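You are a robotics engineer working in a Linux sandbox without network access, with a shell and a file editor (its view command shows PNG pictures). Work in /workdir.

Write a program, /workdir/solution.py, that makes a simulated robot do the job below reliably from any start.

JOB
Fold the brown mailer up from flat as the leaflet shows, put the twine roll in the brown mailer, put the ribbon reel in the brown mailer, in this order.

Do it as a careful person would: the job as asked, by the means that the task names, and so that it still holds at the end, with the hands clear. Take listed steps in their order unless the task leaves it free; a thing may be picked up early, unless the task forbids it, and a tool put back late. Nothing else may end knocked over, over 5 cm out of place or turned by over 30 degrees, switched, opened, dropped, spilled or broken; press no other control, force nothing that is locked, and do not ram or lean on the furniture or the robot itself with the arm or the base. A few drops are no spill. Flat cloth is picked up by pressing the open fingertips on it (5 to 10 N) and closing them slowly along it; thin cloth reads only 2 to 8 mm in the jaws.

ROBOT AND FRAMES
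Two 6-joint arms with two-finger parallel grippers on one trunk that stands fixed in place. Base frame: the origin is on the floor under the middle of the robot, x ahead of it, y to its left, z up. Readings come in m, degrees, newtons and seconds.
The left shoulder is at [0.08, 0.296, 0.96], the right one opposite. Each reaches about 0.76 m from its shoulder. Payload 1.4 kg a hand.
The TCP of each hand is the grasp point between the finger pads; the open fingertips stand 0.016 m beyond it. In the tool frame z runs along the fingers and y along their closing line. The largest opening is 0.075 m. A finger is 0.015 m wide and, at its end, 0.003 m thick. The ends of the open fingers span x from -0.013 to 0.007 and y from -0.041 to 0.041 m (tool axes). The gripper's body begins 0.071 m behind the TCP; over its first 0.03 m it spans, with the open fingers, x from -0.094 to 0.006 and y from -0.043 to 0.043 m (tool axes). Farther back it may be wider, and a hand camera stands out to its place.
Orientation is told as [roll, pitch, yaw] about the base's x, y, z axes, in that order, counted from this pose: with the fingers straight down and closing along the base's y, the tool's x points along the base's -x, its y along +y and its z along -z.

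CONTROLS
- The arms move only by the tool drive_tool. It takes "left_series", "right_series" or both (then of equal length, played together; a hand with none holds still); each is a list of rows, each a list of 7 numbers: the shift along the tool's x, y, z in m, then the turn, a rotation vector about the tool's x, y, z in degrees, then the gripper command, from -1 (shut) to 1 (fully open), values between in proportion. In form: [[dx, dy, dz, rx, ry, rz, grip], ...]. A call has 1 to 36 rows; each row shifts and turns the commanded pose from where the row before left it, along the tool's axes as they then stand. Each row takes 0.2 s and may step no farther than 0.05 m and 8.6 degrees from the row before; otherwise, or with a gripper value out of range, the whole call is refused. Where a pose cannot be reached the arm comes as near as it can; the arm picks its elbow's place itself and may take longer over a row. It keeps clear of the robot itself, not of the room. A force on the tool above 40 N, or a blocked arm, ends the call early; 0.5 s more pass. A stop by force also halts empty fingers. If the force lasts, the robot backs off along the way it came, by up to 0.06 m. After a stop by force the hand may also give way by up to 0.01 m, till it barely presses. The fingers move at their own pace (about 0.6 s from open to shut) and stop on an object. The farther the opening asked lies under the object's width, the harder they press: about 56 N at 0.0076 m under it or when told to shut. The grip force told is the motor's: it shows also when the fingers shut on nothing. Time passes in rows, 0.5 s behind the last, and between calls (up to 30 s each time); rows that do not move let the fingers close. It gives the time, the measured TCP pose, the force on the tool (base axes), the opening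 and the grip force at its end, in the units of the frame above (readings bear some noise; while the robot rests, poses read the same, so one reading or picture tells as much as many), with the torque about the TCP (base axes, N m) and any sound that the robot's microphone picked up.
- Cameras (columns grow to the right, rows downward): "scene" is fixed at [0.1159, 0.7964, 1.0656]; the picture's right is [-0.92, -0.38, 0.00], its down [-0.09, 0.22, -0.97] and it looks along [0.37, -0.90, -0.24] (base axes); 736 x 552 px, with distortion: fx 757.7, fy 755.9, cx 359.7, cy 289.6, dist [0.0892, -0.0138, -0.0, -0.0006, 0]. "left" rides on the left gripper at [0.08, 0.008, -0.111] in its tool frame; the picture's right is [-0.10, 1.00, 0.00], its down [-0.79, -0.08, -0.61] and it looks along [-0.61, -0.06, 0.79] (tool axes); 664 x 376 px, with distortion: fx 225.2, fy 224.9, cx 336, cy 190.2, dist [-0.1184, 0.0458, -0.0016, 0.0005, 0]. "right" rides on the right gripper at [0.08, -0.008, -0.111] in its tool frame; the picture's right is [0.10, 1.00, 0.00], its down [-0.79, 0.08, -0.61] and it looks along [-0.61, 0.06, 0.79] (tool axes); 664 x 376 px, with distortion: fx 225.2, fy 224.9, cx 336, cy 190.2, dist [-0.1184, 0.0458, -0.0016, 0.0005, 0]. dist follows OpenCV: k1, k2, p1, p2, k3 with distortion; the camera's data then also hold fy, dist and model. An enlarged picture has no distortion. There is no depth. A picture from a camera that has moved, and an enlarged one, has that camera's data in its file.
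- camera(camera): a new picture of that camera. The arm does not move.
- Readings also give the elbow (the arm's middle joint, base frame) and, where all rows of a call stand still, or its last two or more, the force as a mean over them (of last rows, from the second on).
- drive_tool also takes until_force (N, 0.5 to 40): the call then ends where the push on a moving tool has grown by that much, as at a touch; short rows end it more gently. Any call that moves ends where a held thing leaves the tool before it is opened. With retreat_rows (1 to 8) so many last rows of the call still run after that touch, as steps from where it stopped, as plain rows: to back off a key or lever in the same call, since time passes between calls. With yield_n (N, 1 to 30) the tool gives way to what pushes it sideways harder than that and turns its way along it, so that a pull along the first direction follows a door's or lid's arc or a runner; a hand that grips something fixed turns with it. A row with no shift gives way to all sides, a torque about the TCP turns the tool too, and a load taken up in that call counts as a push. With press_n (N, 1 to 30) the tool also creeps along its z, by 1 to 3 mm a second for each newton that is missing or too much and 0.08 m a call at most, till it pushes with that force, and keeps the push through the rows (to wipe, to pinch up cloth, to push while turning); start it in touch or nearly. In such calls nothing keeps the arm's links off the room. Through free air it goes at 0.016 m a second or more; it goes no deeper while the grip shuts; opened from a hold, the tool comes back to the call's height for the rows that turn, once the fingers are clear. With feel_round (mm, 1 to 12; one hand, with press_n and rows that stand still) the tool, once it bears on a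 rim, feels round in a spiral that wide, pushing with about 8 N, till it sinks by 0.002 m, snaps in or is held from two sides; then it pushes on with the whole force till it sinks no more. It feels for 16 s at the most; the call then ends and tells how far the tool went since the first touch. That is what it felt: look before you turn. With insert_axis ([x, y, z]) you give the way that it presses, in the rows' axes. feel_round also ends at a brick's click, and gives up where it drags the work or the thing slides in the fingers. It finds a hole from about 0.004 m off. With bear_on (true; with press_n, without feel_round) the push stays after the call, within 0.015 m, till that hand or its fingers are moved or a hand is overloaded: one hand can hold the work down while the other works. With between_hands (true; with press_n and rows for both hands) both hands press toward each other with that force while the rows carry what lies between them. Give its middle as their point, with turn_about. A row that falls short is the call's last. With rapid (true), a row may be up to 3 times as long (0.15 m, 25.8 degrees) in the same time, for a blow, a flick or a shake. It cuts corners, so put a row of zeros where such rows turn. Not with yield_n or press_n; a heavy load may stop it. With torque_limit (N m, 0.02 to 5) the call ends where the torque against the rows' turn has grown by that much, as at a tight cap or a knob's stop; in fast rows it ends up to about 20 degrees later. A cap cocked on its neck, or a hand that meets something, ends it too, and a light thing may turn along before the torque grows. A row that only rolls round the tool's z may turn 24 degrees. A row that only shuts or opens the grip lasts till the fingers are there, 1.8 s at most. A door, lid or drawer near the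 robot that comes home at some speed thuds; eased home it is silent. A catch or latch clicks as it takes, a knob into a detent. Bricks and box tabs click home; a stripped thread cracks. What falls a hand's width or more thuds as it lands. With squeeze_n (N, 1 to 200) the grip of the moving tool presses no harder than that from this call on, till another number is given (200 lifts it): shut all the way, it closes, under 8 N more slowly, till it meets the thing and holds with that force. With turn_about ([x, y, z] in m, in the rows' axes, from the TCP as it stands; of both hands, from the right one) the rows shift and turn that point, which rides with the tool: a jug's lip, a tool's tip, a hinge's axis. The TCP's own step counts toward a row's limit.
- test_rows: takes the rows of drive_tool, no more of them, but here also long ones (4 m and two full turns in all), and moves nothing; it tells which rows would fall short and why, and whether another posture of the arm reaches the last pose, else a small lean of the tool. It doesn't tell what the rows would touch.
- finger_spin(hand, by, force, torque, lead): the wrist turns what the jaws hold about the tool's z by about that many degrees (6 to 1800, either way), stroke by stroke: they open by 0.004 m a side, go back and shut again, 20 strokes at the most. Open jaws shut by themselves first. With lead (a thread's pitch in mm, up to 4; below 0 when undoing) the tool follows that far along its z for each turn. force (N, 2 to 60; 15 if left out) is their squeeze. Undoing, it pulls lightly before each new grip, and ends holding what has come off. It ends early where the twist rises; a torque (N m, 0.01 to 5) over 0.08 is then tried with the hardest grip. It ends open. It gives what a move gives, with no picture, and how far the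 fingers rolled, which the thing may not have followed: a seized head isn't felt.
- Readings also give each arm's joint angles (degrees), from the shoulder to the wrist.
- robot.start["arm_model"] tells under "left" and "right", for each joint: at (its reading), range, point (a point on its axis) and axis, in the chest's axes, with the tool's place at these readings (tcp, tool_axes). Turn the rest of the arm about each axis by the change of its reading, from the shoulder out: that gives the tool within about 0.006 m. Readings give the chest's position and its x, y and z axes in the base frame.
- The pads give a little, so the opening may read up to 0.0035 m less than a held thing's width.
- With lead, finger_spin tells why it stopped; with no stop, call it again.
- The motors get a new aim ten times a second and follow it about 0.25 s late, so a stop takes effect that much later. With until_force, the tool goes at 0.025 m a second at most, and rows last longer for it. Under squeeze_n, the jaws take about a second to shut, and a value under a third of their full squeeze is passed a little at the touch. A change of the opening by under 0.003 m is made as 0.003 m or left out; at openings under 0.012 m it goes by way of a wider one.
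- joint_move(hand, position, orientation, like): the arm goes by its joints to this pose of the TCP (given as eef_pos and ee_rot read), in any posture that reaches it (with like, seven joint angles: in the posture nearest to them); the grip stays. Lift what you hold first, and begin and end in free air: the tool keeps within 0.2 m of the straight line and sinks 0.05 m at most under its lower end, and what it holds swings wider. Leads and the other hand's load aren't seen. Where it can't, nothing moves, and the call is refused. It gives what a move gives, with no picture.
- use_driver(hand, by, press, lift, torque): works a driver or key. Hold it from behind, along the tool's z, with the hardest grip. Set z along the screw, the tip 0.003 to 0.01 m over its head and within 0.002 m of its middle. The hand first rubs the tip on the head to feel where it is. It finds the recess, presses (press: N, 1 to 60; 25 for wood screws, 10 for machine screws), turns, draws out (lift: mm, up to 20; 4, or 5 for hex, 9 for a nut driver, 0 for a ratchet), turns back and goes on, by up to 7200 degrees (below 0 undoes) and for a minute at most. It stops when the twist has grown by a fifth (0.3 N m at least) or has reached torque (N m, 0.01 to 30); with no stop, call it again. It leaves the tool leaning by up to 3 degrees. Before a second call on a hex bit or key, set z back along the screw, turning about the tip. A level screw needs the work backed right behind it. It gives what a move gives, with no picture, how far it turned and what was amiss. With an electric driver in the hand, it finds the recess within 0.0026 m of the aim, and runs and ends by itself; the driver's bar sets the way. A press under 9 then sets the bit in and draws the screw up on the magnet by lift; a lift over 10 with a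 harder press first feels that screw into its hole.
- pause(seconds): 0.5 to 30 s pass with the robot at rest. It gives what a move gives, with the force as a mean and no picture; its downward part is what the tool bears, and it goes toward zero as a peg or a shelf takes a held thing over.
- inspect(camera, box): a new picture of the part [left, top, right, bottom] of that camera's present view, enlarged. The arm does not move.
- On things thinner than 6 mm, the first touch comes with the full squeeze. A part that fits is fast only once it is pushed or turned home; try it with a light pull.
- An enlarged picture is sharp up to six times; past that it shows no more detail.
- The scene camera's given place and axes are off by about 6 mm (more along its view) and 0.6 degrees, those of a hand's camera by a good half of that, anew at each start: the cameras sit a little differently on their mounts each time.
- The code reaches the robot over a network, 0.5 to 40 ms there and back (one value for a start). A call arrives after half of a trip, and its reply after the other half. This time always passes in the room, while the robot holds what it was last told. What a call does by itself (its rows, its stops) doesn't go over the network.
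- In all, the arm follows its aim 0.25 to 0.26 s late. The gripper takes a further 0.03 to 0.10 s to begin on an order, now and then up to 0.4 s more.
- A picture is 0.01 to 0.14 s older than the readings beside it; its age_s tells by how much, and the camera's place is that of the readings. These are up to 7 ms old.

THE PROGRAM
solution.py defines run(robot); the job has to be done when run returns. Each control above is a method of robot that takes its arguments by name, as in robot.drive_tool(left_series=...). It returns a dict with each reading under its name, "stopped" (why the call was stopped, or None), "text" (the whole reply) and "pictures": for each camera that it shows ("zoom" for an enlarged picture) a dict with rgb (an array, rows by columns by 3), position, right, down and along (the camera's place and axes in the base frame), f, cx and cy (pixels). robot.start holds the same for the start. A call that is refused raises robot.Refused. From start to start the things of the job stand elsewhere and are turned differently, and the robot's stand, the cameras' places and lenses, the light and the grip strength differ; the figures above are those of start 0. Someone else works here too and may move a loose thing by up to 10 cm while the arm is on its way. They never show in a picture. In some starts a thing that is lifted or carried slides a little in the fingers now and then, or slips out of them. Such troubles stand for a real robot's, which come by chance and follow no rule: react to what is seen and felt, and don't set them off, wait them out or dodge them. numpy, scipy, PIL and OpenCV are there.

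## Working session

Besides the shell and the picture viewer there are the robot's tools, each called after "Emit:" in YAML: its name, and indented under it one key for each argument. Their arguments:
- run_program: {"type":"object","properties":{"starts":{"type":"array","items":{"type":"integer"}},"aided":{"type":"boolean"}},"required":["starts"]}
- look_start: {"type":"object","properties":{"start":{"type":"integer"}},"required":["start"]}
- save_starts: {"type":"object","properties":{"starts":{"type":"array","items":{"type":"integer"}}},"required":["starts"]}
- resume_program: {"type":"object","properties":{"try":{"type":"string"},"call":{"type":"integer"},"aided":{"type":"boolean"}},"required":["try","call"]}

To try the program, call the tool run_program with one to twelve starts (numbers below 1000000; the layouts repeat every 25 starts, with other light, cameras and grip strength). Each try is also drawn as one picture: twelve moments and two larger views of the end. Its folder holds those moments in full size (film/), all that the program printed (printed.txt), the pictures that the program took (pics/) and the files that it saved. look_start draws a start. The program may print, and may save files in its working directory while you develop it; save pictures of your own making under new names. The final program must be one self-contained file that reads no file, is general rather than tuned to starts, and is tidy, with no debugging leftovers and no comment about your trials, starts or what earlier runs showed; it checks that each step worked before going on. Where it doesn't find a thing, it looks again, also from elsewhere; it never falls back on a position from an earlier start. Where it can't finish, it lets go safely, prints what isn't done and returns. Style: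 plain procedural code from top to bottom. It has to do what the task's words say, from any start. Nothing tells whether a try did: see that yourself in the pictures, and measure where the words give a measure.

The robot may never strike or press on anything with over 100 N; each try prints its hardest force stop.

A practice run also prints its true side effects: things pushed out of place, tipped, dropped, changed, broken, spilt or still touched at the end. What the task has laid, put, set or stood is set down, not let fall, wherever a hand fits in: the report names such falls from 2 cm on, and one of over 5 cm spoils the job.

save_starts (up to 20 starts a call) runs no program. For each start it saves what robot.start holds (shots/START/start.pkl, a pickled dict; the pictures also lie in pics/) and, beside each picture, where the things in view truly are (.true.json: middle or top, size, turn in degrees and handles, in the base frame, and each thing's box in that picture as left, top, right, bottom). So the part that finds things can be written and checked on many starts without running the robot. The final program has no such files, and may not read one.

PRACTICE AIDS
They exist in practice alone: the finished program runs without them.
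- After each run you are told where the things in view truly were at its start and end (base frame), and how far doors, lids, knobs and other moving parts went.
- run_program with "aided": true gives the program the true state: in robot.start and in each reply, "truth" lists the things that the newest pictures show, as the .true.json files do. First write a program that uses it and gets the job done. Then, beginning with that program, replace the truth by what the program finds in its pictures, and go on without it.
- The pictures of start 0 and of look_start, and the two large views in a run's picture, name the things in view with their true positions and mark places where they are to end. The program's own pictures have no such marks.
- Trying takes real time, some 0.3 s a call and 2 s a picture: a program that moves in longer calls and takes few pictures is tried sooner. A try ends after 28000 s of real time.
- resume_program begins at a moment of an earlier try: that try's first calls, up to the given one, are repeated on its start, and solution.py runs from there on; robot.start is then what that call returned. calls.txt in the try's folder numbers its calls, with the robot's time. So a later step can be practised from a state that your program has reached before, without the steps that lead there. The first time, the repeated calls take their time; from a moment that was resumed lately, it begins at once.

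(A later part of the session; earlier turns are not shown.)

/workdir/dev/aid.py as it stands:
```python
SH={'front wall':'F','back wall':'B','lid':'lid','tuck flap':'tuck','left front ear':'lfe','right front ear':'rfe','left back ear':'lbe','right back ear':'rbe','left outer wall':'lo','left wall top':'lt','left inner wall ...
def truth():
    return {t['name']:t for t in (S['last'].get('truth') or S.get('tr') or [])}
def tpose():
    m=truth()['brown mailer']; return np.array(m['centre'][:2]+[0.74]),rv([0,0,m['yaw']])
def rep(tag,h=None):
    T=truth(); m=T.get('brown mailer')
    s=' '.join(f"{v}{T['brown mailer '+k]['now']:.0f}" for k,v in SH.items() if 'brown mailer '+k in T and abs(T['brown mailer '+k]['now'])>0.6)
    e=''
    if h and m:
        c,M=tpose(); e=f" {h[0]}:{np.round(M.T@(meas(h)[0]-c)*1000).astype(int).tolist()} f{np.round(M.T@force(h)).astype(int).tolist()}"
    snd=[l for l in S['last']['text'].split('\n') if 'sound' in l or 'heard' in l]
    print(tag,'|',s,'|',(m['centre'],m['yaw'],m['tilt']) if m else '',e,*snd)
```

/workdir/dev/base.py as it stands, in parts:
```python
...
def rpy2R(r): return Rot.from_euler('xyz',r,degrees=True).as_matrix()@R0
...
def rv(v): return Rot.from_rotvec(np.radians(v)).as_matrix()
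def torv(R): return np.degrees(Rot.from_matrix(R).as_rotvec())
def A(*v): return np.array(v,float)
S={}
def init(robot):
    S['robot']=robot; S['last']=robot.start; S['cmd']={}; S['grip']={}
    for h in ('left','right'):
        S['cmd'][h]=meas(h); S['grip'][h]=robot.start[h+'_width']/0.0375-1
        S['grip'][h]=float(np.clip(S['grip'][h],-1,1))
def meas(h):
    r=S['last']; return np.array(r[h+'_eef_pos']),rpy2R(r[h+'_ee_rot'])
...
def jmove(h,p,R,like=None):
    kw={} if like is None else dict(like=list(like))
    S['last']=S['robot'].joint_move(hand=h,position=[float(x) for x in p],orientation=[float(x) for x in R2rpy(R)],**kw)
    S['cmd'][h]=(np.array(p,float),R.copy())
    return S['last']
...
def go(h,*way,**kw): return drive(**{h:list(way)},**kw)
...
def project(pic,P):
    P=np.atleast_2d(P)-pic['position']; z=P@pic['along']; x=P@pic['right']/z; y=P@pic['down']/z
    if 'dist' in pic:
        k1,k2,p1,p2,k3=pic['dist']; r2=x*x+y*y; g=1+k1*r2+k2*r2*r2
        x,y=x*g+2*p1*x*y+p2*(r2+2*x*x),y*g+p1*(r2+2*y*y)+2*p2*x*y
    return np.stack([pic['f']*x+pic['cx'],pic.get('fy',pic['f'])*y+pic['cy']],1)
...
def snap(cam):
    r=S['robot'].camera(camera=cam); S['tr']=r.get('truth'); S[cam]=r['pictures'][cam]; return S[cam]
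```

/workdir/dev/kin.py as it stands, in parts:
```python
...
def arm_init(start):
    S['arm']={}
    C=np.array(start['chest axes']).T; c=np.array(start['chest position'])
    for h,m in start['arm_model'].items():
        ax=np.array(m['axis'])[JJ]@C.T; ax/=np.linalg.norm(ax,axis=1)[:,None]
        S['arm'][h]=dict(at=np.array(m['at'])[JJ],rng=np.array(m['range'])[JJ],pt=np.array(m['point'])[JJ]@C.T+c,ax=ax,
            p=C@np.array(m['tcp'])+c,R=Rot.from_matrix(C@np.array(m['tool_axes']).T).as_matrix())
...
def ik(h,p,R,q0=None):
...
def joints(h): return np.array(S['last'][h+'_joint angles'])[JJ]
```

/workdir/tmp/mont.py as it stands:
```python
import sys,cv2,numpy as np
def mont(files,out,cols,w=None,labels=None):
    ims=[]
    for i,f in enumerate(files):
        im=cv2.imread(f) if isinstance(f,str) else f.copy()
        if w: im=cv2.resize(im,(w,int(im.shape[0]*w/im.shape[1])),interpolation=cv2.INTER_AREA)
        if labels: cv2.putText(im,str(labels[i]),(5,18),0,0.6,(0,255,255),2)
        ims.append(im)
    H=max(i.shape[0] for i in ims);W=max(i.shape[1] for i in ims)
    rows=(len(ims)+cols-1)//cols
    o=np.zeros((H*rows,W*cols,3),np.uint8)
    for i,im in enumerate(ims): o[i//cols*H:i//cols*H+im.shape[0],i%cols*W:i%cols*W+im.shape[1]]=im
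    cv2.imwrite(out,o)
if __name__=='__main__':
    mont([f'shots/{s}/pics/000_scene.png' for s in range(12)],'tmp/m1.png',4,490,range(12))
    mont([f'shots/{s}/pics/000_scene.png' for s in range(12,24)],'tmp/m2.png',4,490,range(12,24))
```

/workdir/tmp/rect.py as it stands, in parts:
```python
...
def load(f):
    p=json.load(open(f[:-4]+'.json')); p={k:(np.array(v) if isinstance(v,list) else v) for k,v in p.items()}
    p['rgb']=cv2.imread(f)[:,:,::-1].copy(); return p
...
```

View /workdir/tmp/m1.png

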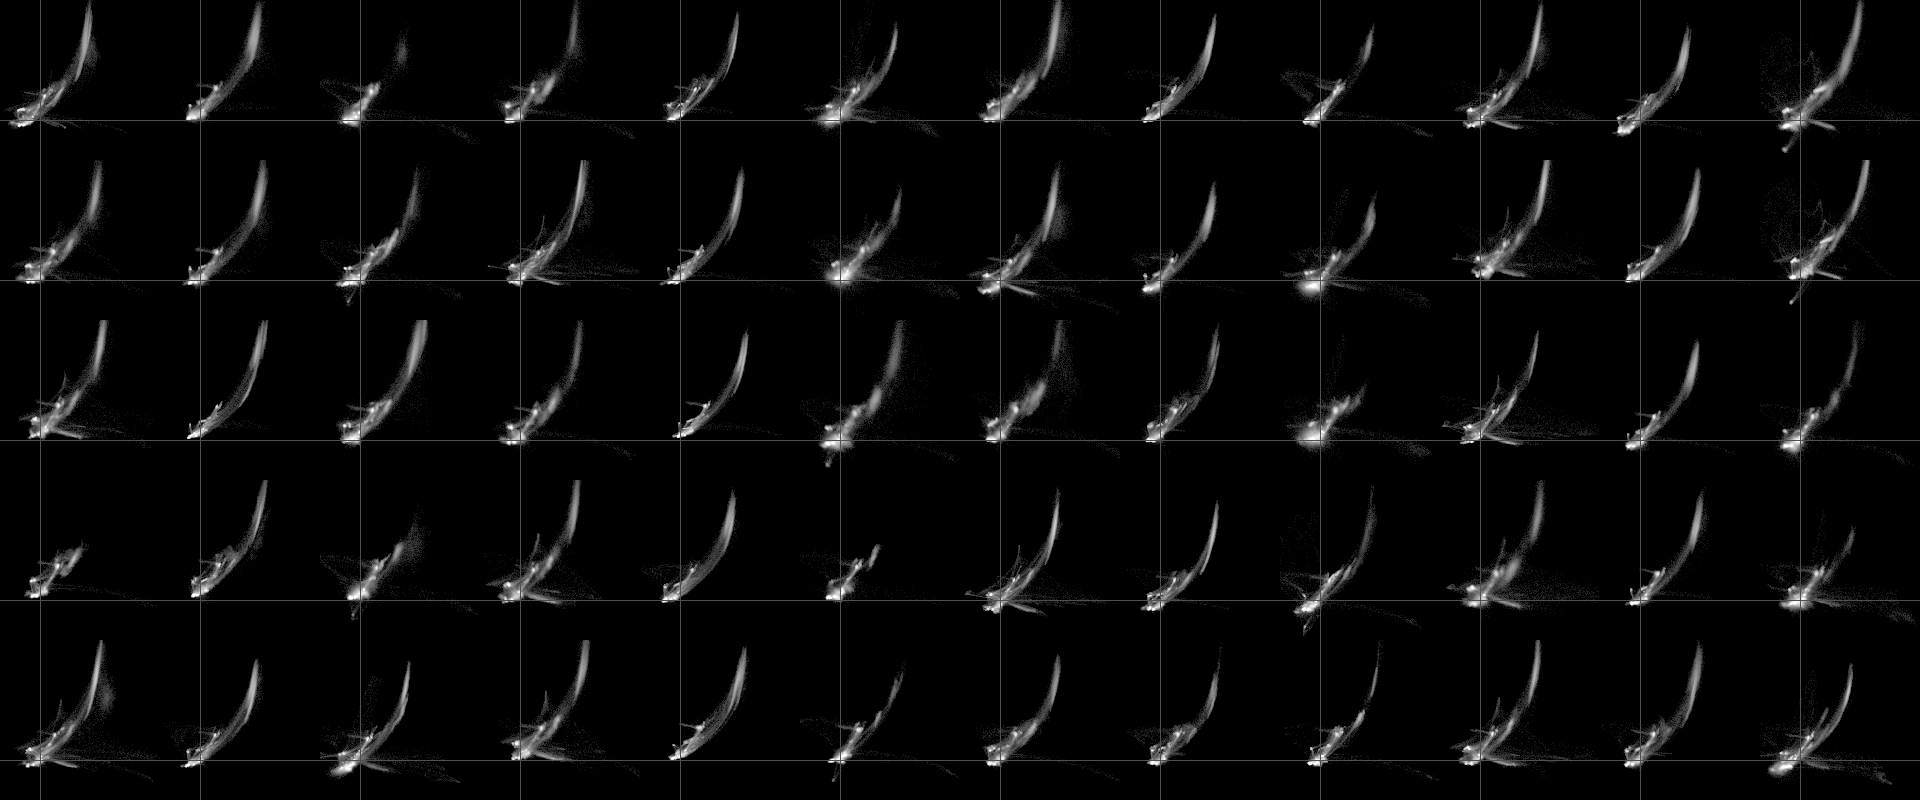

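View /workdir/tmp/m2.png

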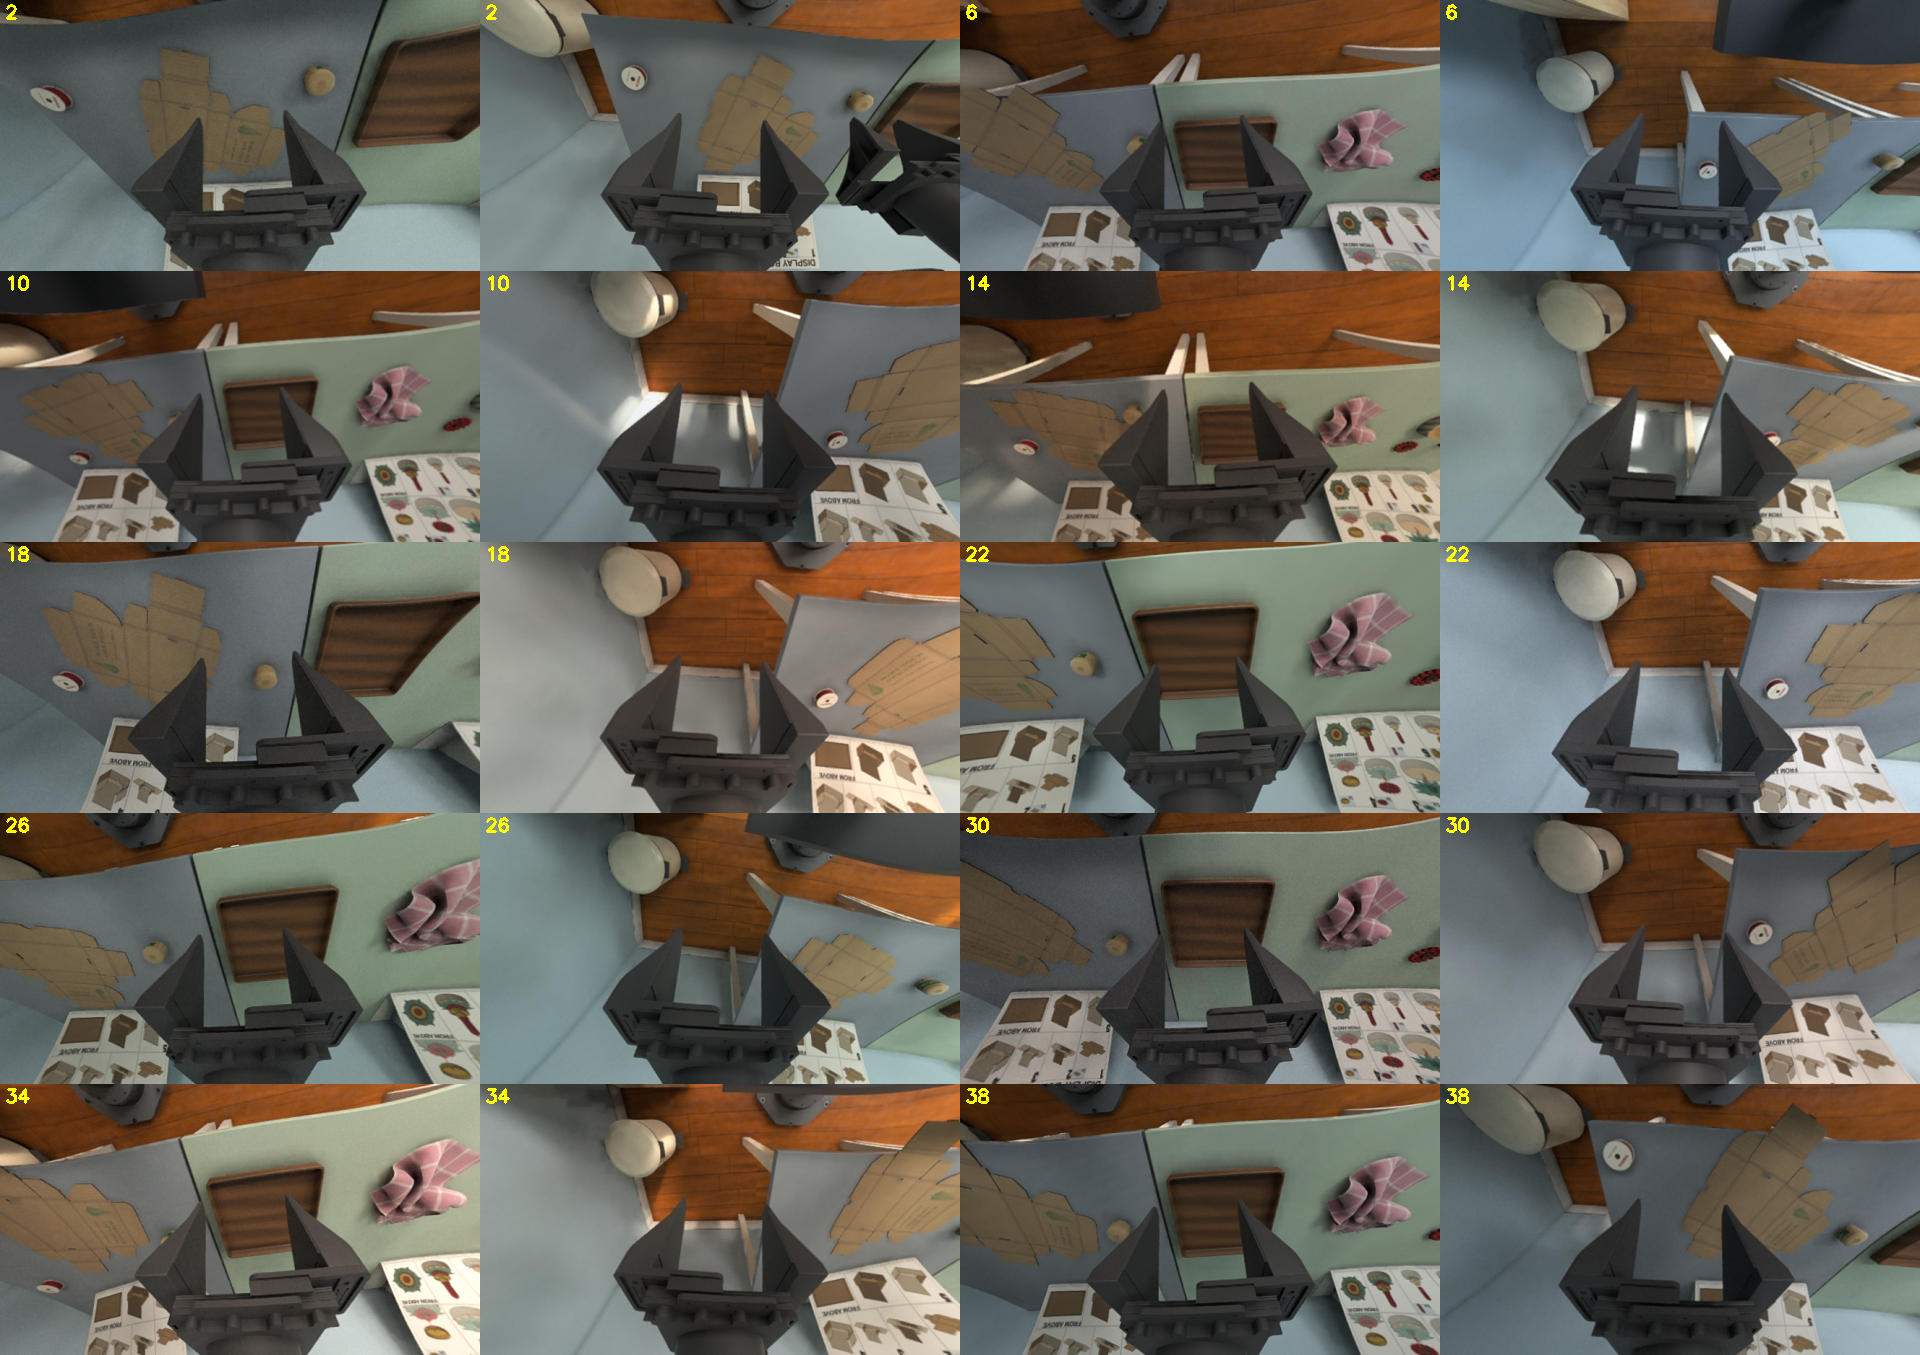

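```bash
cd /workdir; cat > dev/vis.py <<'E'
TABLE=0.74
THICK=0.003
def blank():
    ear=[(85,54.4),(127.6,54.6),(131.3,58.5),(131.3,86.5),(106.6,100.5),(85,102.2)]
    wing=[(77,107),(83.9,108.2),(91.4,111.7),(99.5,118.5),(107.6,128.1),(120.1,148.7),(120,180.8),(77,196.6)]
    tuck=[(72,204.5),(72,228),(70.6,236.1),(65.8,243.4),(58.6,248),(50.6,249.7)]
    notch=[(10.9,-104),(9.6,-98.6),(5.5,-94.6),(0,-93.2)]
    def both(half): return half+[(-u,v) for u,v in half[::-1] if u]
    P={'base':(None,(0,0),(1,0),both([(88.2,-51.5),(88.2,51.5)])),
       'front':('base',(0,-51.5),(-1,0),both(notch[::-1][:]+[(85,-104),(85,-51.5)])),
       'back':('base',(0,51.5),(1,0),both([(84.8,51.5),(84.8,104.5)])),
       'lid':('back',(0,104.5),(1,0),both([(77,104.5),(77,204.5)])),
       'tuck':('lid',(0,204.5),(1,0),both(tuck))}
    for n,s in (('left',-1),('right',1)):
        for name,parent,u0,poly in (
            ('front ear','front',85,[(u,-v) for u,v in ear]),('back ear','back',85,ear),('wing','lid',77,wing),
            ('outer','base',88.2,[(88.2,-51.5),(94,-52.7),(141.3,-52.7),(141.3,52.7),(94,52.7),(88.2,51.5)]),
            ('top',n+' outer',141.3,[(141.3,-48.8),(148.2,-48.4),(148.2,48.4),(141.3,48.8)]),
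            ('inner',n+' top',148.2,[(148.2,-48.4),(197.8,-45.6),(197.8,-10),(200.6,-8),(200.6,8),(197.8,10),(197.8,45.6),(148.2,48.4)])):
            P[n+' '+name]=(parent,(s*u0,0),(0,-s),[(s*u,v) for u,v in poly])
    out={}
    for n,(parent,pt,ax,poly) in P.items():
        poly=np.array(poly)/1000
        if np.sum(poly[:,0]*np.roll(poly[:,1],-1)-poly[:,1]*np.roll(poly[:,0],-1))<0: poly=poly[::-1]
        loops=[poly]
        if n=='base': loops+=[(A([-2.35,10.85],[2.35,10.85],[2.35,-10.85],[-2.35,-10.85])+[u,0])/1000 for u in (-81.2,81.2)]
        pts=[];tan=[]
        for loop in loops:
            for a,b in zip(loop,np.roll(loop,-1,0)):
                L=np.linalg.norm(b-a); k=max(1,int(round(L/0.004)))
                pts+=[a+(b-a)*(i+.5)/k for i in range(k)]; tan+=[(b-a)/L]*k
        z=lambda q,h: np.c_[q,np.full(len(q),h)]
        out[n]=dict(parent=parent,pt=A(pt[0]/1000,pt[1]/1000,THICK/2),ax=A(*ax,0),loops=[z(l,THICK/2) for l in loops],
                    pts=z(np.array(pts),THICK/2),tan=z(np.array(tan),0),chain=([] if parent is None else out[parent]['chain']+[n]))
    return out
BLANK=blank()
def panels(ang,X=None):
    T={}
    for n,p in BLANK.items():
        if p['parent'] is None: T[n]=(np.eye(3),np.zeros(3)) if X is None else X; continue
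        R,t=T[p['parent']]; Q=cv2.Rodrigues(p['ax']*np.radians(ang.get(n,0.)))[0]
        T[n]=(R@Q,t+R@(p['pt']-Q@p['pt']))
    return T
def rays(pic,px):
    K=A([pic['f'],0,pic['cx']],[0,pic.get('fy',pic['f']),pic['cy']],[0,0,1])
    q=cv2.undistortPointsIter(np.array(px,float).reshape(-1,1,2),K,np.array(pic.get('dist',np.zeros(5)),float),None,None,(3,20,1e-6))[:,0]
    return q[:,:1]*pic['right']+q[:,1:]*pic['down']+pic['along']
def seen(pic,P,margin=0):
    d=np.atleast_2d(P)-pic['position']; z=d@pic['along']; H,W=pic['rgb'].shape[:2]
    q=project(pic,P)
    return (z>0.02)&(np.linalg.norm(d,axis=1)<2.4*z)&(q[:,0]>margin)&(q[:,0]<W-1-margin)&(q[:,1]>margin)&(q[:,1]<H-1-margin)
def colours(pic):
    if 'warm' not in pic:
        im=cv2.GaussianBlur(pic['rgb'].astype(np.float32),(0,0),0.8)
        L=np.log(im+3)-np.log(pic.get('white',np.ones(3))).astype(np.float32)
        pic['warm']=L[...,0]-L[...,2]; pic['red']=L[...,0]-L[...,1]; pic['light']=im.mean(2)
        pic['card']=np.clip((pic['warm']+0.02)/0.38,0,1)*np.clip((0.52-pic['red'])/0.2,0,1)
    return pic
def pick(im,q):
    q=np.asarray(q,np.float32); s=q.shape[:-1]; q=q.reshape(s[0],-1,2)
    return cv2.remap(im,q[...,0],q[...,1],cv2.INTER_LINEAR,borderMode=cv2.BORDER_REPLICATE).reshape(s)
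def outline_mask(pic,T):
    m=np.zeros(pic['rgb'].shape[:2],np.uint8)
    for n,p in BLANK.items():
        R,t=T[n]
        for side in (-.5,.5):
            polys=[]
            for l in p['loops']:
                l=(l[:,None]+(np.roll(l,-1,0)-l)[:,None]*np.arange(6)[None,:,None]/6).reshape(-1,3)
                P=(l+A(0,0,side*THICK))@R.T+t; d=P-pic['position']; z=d@pic['along']
                P=P+np.maximum(np.linalg.norm(d-z[:,None]*pic['along'],axis=1)/2.3+1e-3-z,0)[:,None]*pic['along']
                polys.append(np.round(project(pic,P)*8).astype(np.int32))
            cv2.fillPoly(m,polys,1,shift=3)
    return m.astype(np.float32)
def edge_matches(pic,T,reach):
    colours(pic); mask=outline_mask(pic,T)
    names=[];P=[];N=[];Tn=[];Z=[]
    for n,p in BLANK.items():
        R,t=T[n]; P.append(p['pts']@R.T+t); Tn.append(p['tan']@R.T); Z.append(np.tile(R[:,2],(len(p['pts']),1))); names+=[n]*len(p['pts'])
    P,Tn,Z,names=np.vstack(P),np.vstack(Tn),np.vstack(Z),np.array(names); N=np.cross(Tn,Z)
    ok=seen(pic,P,4); P,Tn,Z,N,names=P[ok],Tn[ok],Z[ok],N[ok],names[ok]
    if len(P)<5: return P,np.zeros((0,2)),np.zeros((0,2)),names
    view=np.cross(Tn,P-pic['position']); view*=np.sign(np.sum(view*N,1))[:,None]
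    P=P+Z*(np.sign(np.sum(view*Z,1))*THICK/2)[:,None]
    q=project(pic,P); n=project(pic,P+1e-4*view/np.linalg.norm(view,axis=1)[:,None])-q
    t=project(pic,P+1e-4*Tn)-q; t/=np.linalg.norm(t,axis=1)[:,None]+1e-12
    n-=t*np.sum(n*t,1)[:,None]; n/=np.linalg.norm(n,axis=1)[:,None]+1e-12
    ok=(pick(mask,q+2.5*n)<.3)&(pick(mask,q+4*n)<.3)&(pick(mask,q-2*n)>.5)
    P,q,n,t,names=P[ok],q[ok],n[ok],t[ok],names[ok]
    if len(P)<5: return P,q,n,names
    w=4; s=np.arange(-reach-w,reach+w+.1,.5); k=2*w
    Q=q[:,None]+s[None,:,None]*n[:,None]
    prof=sum(pick(pic['card'],Q+j*t[:,None]) for j in (-1.5,0,1.5))/3
    cs=np.cumsum(np.c_[np.zeros(len(P)),prof],1); i=np.arange(k,len(s)-k)
    inside=(cs[:,i]-cs[:,i-k])/k; outside=(cs[:,i+k+1]-cs[:,i+1])/k
    step=inside-outside
    best=np.argmax(step*(1-0.3*(s[i]/reach)**2),1); r=np.arange(len(P)); c=i[best]
    win=prof[r[:,None],c[:,None]+np.arange(-k,k+1)]
    hi,lo=win[:,:3].mean(1),win[:,-3:].mean(1)
    at=s[c]+0.5*(np.clip((win-lo[:,None])/np.maximum(hi-lo,.05)[:,None],0,1).sum(1)-k-.5)
    e=q+at[:,None]*n
    H,W=mask.shape
    lit_out,lit_in=pick(pic['light'],e+5*n),pick(pic['light'],e-5*n)
    hand=(pick(pic['warm'],e+5*n)>-0.04)&(pick(pic['warm'],e+5*n)<0.3)&(lit_out<0.8*lit_in)
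    ok=(step[r,best]>0.4)&(hi>0.6)&~hand&(e[:,0]>4)&(e[:,0]<W-5)&(e[:,1]>4)&(e[:,1]<H-5)
    if 'own' in pic: ok&=pick(pic['own'],e)<0.5
    return P[ok],e[ok],n[ok],names[ok]
def fit(pics,Xs,ang,free={},pose_sd=(0.02,5),reaches=(24,24,16,10,6,4,3,3),share=False):
    ang=dict(ang); a0=dict(ang); Xs=list(Xs); fr=list(free); nb=1 if share else len(pics); n=6*nb+len(fr)
    x=np.zeros(n)
    sd=np.r_[np.tile(np.r_[[pose_sd[0]]*3,[np.radians(pose_sd[1])]*3],nb),np.radians([free[k] for k in fr])]
    for reach in reaches:
        M=[edge_matches(p,panels(ang,Xs[0 if share else i]),int(np.ceil(reach*(max(1,p['f']/400) if reach>4 else 1)))) for i,p in enumerate(pics)]
        Js=[];rs=[]
        for i,(pic,(P,e,nm,names)) in enumerate(zip(pics,M)):
            if len(P)<5: continue
            b=0 if share else i; T=panels(ang,Xs[b]); q=project(pic,P)
            G=np.stack([np.sum((project(pic,P+1e-5*d)-q)*nm,1)/1e-5 for d in np.eye(3)],1)
            J=np.zeros((len(P),n)); J[:,6*b:6*b+3]=G; J[:,6*b+3:6*b+6]=np.cross(P-pic['position'] if not share else P-pics[0]['position'],G)
            for j,k in enumerate(fr):
                R,t=T[k]; m=np.isin(names,[c for c in BLANK if k in BLANK[c]['chain']])
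                J[m,6*nb+j]=np.sum(np.cross(R@BLANK[k]['ax'],P[m]-(R@BLANK[k]['pt']+t))*G[m],1)
            sc=max(1,pic['f']/400)
            Js.append(J/sc); rs.append(np.sum((e-q)*nm,1)/sc)
        if not Js: return Xs,ang,dict(n=0,rms=9,sd={k:99 for k in fr},hits={},M=M)
        J,r=np.vstack(Js),np.concatenate(rs); d=np.zeros(n); sig=max(0.6,reach/6)
        for it in range(8):
            w=1/(1+((r-J@d)/(sig*(3 if it<2 else 1)))**2)**(1 if it<5 else 2)/(3*sig)**2
            Hm=J.T@(J*w[:,None])+np.diag(sd**-2.); d=np.linalg.solve(Hm,J.T@(w*r)-x/sd**2)
        x+=d
        for b in range(nb):
            Q=cv2.Rodrigues(d[6*b+3:6*b+6])[0]; c=pics[b]['position']; R,t=Xs[b]
            Xs[b]=(Q@R,c+Q@(t-c)+d[6*b:6*b+3])
        for j,k in enumerate(fr): ang[k]=ang.get(k,0.)+np.degrees(d[6*nb+j])
    res=r-J@d; good=np.abs(res)<1.5; C=np.linalg.inv(Hm)
    names=np.concatenate([m[3] for m in M if len(m[0])>=5])[good]
    return Xs,ang,dict(n=int(good.sum()),rms=float(np.sqrt(np.mean(res[good]**2))) if good.any() else 9,all=len(r),
        sd={k:np.degrees(np.sqrt(C[6*nb+j,6*nb+j])) for j,k in enumerate(fr)},hits={k:int(np.sum(names==k)) for k in BLANK},M=M,C=C)
def top_view(pic,layer,z,x0=0.1,x1=0.9,y0=-0.6,y1=0.7,res=0.004):
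    X,Y=np.meshgrid(np.arange(x0,x1,res),np.arange(y0,y1,res),indexing='ij')
    P=np.stack([X.ravel(),Y.ravel(),np.full(X.size,z)],1)
    return pick(layer,project(pic,P).reshape(*X.shape,2)),seen(pic,P,2).reshape(X.shape)
def find_flat(pic):
    colours(pic); res=0.004
    dark=(pic['warm']>-0.05)&(pic['warm']<0.2)&(pic['light']<0.75*np.median(pic['light'][pic['card']>0.8]))
    v,ok=top_view(pic,np.where(dark,0,2*pic['card']-1).astype(np.float32),TABLE+THICK)
    v=np.pad(np.where(ok,v,0).astype(np.float32),70); best=(-1e9,)
    for yaw in range(0,360,4):
        R=rv([0,0,yaw]); m=np.zeros((141,141),np.uint8)
        for p in BLANK.values(): cv2.fillPoly(m,[np.round(((p['loops'][0]@R.T)[:,1::-1]/res+70)*8).astype(np.int32)],1,shift=3)
        k=2.*m-cv2.dilate(m,np.ones((11,11)))
        c=cv2.matchTemplate(v,k.astype(np.float32),cv2.TM_CCORR)/np.abs(k).sum()
        i,j=np.unravel_index(np.argmax(c),c.shape)
        if c[i,j]>best[0]: best=(c[i,j],(R,A(0.1+i*res,-0.6+j*res,TABLE)))
    return best
E
cat > dev/dbg.py <<'E'
def draw(pic,X,ang,M=None,k=1):
    im=pic['rgb'].astype(float); g=np.log(0.45)/np.log(max(im.mean(),10)/255); im=(255*(im/255)**min(g,1)).astype(np.uint8)
    im=cv2.resize(im[:,:,::-1],None,fx=k,fy=k); T=panels(ang,X)
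    for n,p in BLANK.items():
        R,t=T[n]
        for l in p['loops']:
            l=(l[:,None]+(np.roll(l,-1,0)-l)[:,None]*np.arange(6)[None,:,None]/6).reshape(-1,3)
            P=(l+A(0,0,THICK/2))@R.T+t; ok=seen(pic,P,-30); q=np.round(((project(pic,P)+.5)*k-.5)*8).astype(np.int32)
            for i in range(len(q)):
                if ok[i] and ok[i-1]: cv2.line(im,tuple(map(int,q[i])),tuple(map(int,q[i-1])),(255,255,0),1,cv2.LINE_AA,3)
    if M is not None:
        for e in M[1]: cv2.circle(im,(int((e[0]+.5)*k),int((e[1]+.5)*k)),1,(0,0,255),-1)
    return im
E
cat > dev/e3.py <<'E'
def aim(d,y):
    d=A(*d); d/=np.linalg.norm(d); y=A(*y); y-=d*(y@d); y/=np.linalg.norm(y)
    return np.stack([np.cross(y,d),y,d],1)
def run(robot):
    init(robot); arm_init(robot.start); rng=np.random.default_rng(1); data=[]
    home={h:meas(h) for h in ('left','right')}
    for h,s in (('left',1),('right',-1)):
        jmove(h,A(.36,s*.08,.87),rpy2R([0,0,0])); n=0
        while n<26:
            p=A(rng.uniform(.3,.48),s*rng.uniform(-.04,.16),rng.uniform(.80,.88))
            R=rv([s*rng.uniform(-40,10),rng.uniform(-30,15),0])@rpy2R([0,0,s*rng.uniform(-100,40)])
            q,m=ik(h,p,R)
            cam=p+R@A(.08,0,-.111); al=R@A(-.5,0,.86); hit=cam-al*(cam[2]-.74)/al[2]
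            if m<10 or np.linalg.norm(hit[:2]-A(.44,0))>.13: continue
            go(h,(p,R,-1),still=2); n+=1
            for k in range(1 if n%4 else 5):
                if k:
                    d=[A(0,.03,0),A(0,-.03,0),A(.03,0,0),A(-.03,0,0)][k-1]
                    go(h,(p+d,R),(p,R),step=0.01,still=2)
                data.append((h,k,S['cmd'][h],meas(h),joints(h),snap(h)))
        jmove(h,*home[h])
    pickle.dump((data,{k:v for k,v in robot.start.items()}),open('cal.pkl','wb'))
E
cat dev/base.py dev/kin.py dev/aid.py dev/e3.py > solution.py
cat > tmp/t2.py <<'E'
for f in ('base','kin','vis','dbg'): exec(open(f'dev/{f}.py').read())
import json,time,sys
sys.path.insert(0,'tmp')
from mont import mont
ims=[]
for s in (0,2,18,38,17,9):
  st=pickle.load(open(f'shots/{s}/start.pkl','rb'))
  for c in ('left','right'):
    pic=st['pictures'][c]; t0=time.time(); sc,X=find_flat(pic); t1=time.time()
    Xs,ang,info=fit([pic],[X],{})
    print(s,c,round(sc,2),X[1].round(3),Xs[0][1].round(3),torv(Xs[0][0]).round(1),info['n'],round(info['rms'],2),round(t1-t0,2),round(time.time()-t1,2))
    ims.append(draw(pic,Xs[0],ang,info['M'][0]))
mont(ims,'tmp/m1.png',3)
E
python3 tmp/t2.py
```

```text
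0 left 0.5 [0.588 0.596 0.74 ] [0.589 0.606 0.745] [ 3.   2.1 30.6] 55 0.73 0.21 0.06
0 right 0.76 [0.464 0.152 0.74 ] [0.46  0.15  0.745] [  2.9  -0.9 172.4] 246 0.26 0.22 0.07
2 left 0.64 [ 0.464 -0.076  0.74 ] [ 0.465 -0.08   0.73 ] [  2.    2.3 -17.6] 277 0.27 0.23 0.08
2 right 0.8 [ 0.476 -0.092  0.74 ] [ 0.474 -0.093  0.744] [ -0.2  -0.9 -16.8] 304 0.26 0.22 0.06
18 left 0.75 [0.46  0.192 0.74 ] [0.461 0.19  0.743] [  1.5  -0.8 154.5] 273 0.23 0.2 0.07
18 right 0.55 [0.468 0.2   0.74 ] [0.456 0.187 0.755] [  1.2  -1.4 159.4] 192 0.33 0.27 0.1
38 left 0.68 [ 0.412 -0.004  0.74 ] [0.407 0.003 0.746] [ -0.2  -0.3 -24. ] 230 0.32 0.35 0.06
38 right 0.76 [0.416 0.028 0.74 ] [0.412 0.024 0.748] [  1.2  -0.1 -20.4] 289 0.46 0.2 0.07
17 left 0.7 [0.484 0.088 0.74 ] [0.484 0.084 0.734] [-0.6  3.3 -2.3] 286 0.32 0.19 0.06
17 right 0.8 [0.484 0.056 0.74 ] [0.48  0.06  0.739] [-1.9 -2.9 -0.5] 295 0.36 0.24 0.07
9 left 0.74 [0.408 0.028 0.74 ] [0.41  0.03  0.742] [-1.3  2.1 -5.2] 280 0.43 0.24 0.09
9 right 0.38 [0.78  0.176 0.74 ] [0.761 0.187 0.747] [ -1.5  10.7 -98.1] 82 0.63 0.29 0.08
```

Emit:
run_program:
  starts: [10,22]
  aided: true

```text
start 10: the program ran to its end; ended at 240 s after 204 calls; force stops 0; side effects: none; picture: runs/009_start10/film.png
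truly, at the start (base frame, m): brown mailer middle [0.405, 0.015, 0.741], turned -76.0 degrees; twine roll middle [0.451, 0.285, 0.759], turned -15.0 degrees; brown mailer inside top [0.409, 0.016, 0.743], turned -76.0 degrees; ribbon reel middle [0.593, -0.148, 0.75], turned -171.0 degrees; wooden tray middle [0.465, 0.545, 0.754], turned -90.0 degrees; brown mailer left inner wall middle [0.364, 0.184, 0.741], turned to -0.0 degrees (shut 90.0, open 0.0); brown mailer right inner wall middle [0.446, -0.154, 0.741], turned to -0.0 degrees (shut 90.0, open 0.0); brown mailer left wall top middle [0.371, 0.156, 0.741], turned to -0.0 degrees (shut 90.0, open 0.0); brown mailer right wall top middle [0.439, -0.125, 0.741], turned to -0.0 degrees (shut 90.0, open 0.0); brown mailer right front ear middle [0.356, -0.107, 0.741], turned to -0.0 degrees (shut 90.0, open 0.0)
truly, at the end (base frame, m): brown mailer middle [0.405, 0.015, 0.741], turned -76.0 degrees; twine roll middle [0.451, 0.285, 0.759], turned -15.0 degrees; brown mailer inside top [0.409, 0.016, 0.743], turned -76.0 degrees; ribbon reel middle [0.593, -0.148, 0.75], turned -171.0 degrees; wooden tray middle [0.465, 0.545, 0.754], turned -90.0 degrees; brown mailer left inner wall middle [0.364, 0.184, 0.741], turned to -0.0 degrees (shut 90.0, open 0.0); brown mailer right inner wall middle [0.446, -0.154, 0.741], turned to -0.0 degrees (shut 90.0, open 0.0); brown mailer left wall top middle [0.371, 0.156, 0.741], turned to -0.0 degrees (shut 90.0, open 0.0); brown mailer right wall top middle [0.439, -0.125, 0.741], turned to -0.0 degrees (shut 90.0, open 0.0); brown mailer right front ear middle [0.356, -0.107, 0.741], turned to -0.0 degrees (shut 90.0, open 0.0)
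truly, parts that move: brown mailer left inner wall turns from 90 (shut) to 0 (open) degrees: -0 at the start, -0 to -0 on the way, -0 at the end; brown mailer right inner wall turns from 90 (shut) to 0 (open) degrees: -0 at the start, -0 to -0 on the way, -0 at the end; brown mailer left wall top turns from 90 (shut) to 0 (open) degrees: -0 at the start, -0 to -0 on the way, -0 at the end; brown mailer right wall top turns from 90 (shut) to 0 (open) degrees: -0 at the start, -0 to -0 on the way, -0 at the end; brown mailer right front ear turns from 90 (shut) to 0 (open) degrees: -0 at the start, -0 to -0 on the way, -0 at the end; brown mailer left outer wall turns from 90 (shut) to 0 (open) degrees: -0 at the start, -0 to -0 on the way, -0 at the end; brown mailer left front ear turns from 90 (shut) to 0 (open) degrees: -0 at the start, -0 to -0 on the way, -0 at the end; brown mailer front wall turns from 90 (shut) to 0 (open) degrees: 0 at the start, 0 to 0 on the way, 0 at the end

start 22: the program ran to its end; ended at 238 s after 204 calls; force stops 0; side effects: none; picture: runs/009_start22/film.png
truly, at the start (base frame, m): brown mailer middle [0.383, -0.053, 0.741], turned -93.0 degrees; twine roll middle [0.455, 0.226, 0.759], turned -44.0 degrees; brown mailer inside top [0.387, -0.053, 0.743], turned -93.0 degrees; ribbon reel middle [0.495, -0.304, 0.75], turned -11.0 degrees; wooden tray middle [0.465, 0.495, 0.754], turned -90.0 degrees; brown mailer right inner wall middle [0.373, -0.227, 0.741], turned to -0.0 degrees (shut 90.0, open 0.0); brown mailer right wall top middle [0.375, -0.198, 0.741], turned to -0.0 degrees (shut 90.0, open 0.0); brown mailer left inner wall middle [0.392, 0.121, 0.741], turned to -0.0 degrees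 (shut 90.0, open 0.0); brown mailer right outer wall middle [0.376, -0.168, 0.741], turned to -0.0 degrees (shut 90.0, open 0.0); brown mailer right front ear middle [0.3, -0.156, 0.741], turned to -0.0 degrees (shut 90.0, open 0.0)
truly, at the end (base frame, m): brown mailer middle [0.383, -0.053, 0.741], turned -93.0 degrees; twine roll middle [0.455, 0.226, 0.759], turned -44.0 degrees; brown mailer inside top [0.387, -0.053, 0.743], turned -93.0 degrees; ribbon reel middle [0.495, -0.304, 0.75], turned -11.0 degrees; wooden tray middle [0.465, 0.495, 0.754], turned -90.0 degrees; brown mailer right inner wall middle [0.373, -0.227, 0.741], turned to -0.0 degrees (shut 90.0, open 0.0); brown mailer right wall top middle [0.375, -0.198, 0.741], turned to -0.0 degrees (shut 90.0, open 0.0); brown mailer left inner wall middle [0.392, 0.121, 0.741], turned to -0.0 degrees (shut 90.0, open 0.0); brown mailer right outer wall middle [0.376, -0.168, 0.741], turned to -0.0 degrees (shut 90.0, open 0.0); brown mailer right front ear middle [0.3, -0.156, 0.741], turned to -0.0 degrees (shut 90.0, open 0.0)
truly, parts that move: brown mailer right inner wall turns from 90 (shut) to 0 (open) degrees: -0 at the start, -0 to -0 on the way, -0 at the end; brown mailer right wall top turns from 90 (shut) to 0 (open) degrees: -0 at the start, -0 to -0 on the way, -0 at the end; brown mailer left inner wall turns from 90 (shut) to 0 (open) degrees: -0 at the start, -0 to -0 on the way, -0 at the end; brown mailer right outer wall turns from 90 (shut) to 0 (open) degrees: -0 at the start, -0 to -0 on the way, -0 at the end; brown mailer right front ear turns from 90 (shut) to 0 (open) degrees: -0 at the start, -0 to -0 on the way, -0 at the end; brown mailer left outer wall turns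 from 90 (shut) to 0 (open) degrees: -0 at the start, -0 to -0 on the way, -0 at the end; brown mailer left wall top turns from 90 (shut) to 0 (open) degrees: -0 at the start, -0 to -0 on the way, -0 at the end; brown mailer left front ear turns from 90 (shut) to 0 (open) degrees: -0 at the start, -0 to -0 on the way, -0 at the end
```

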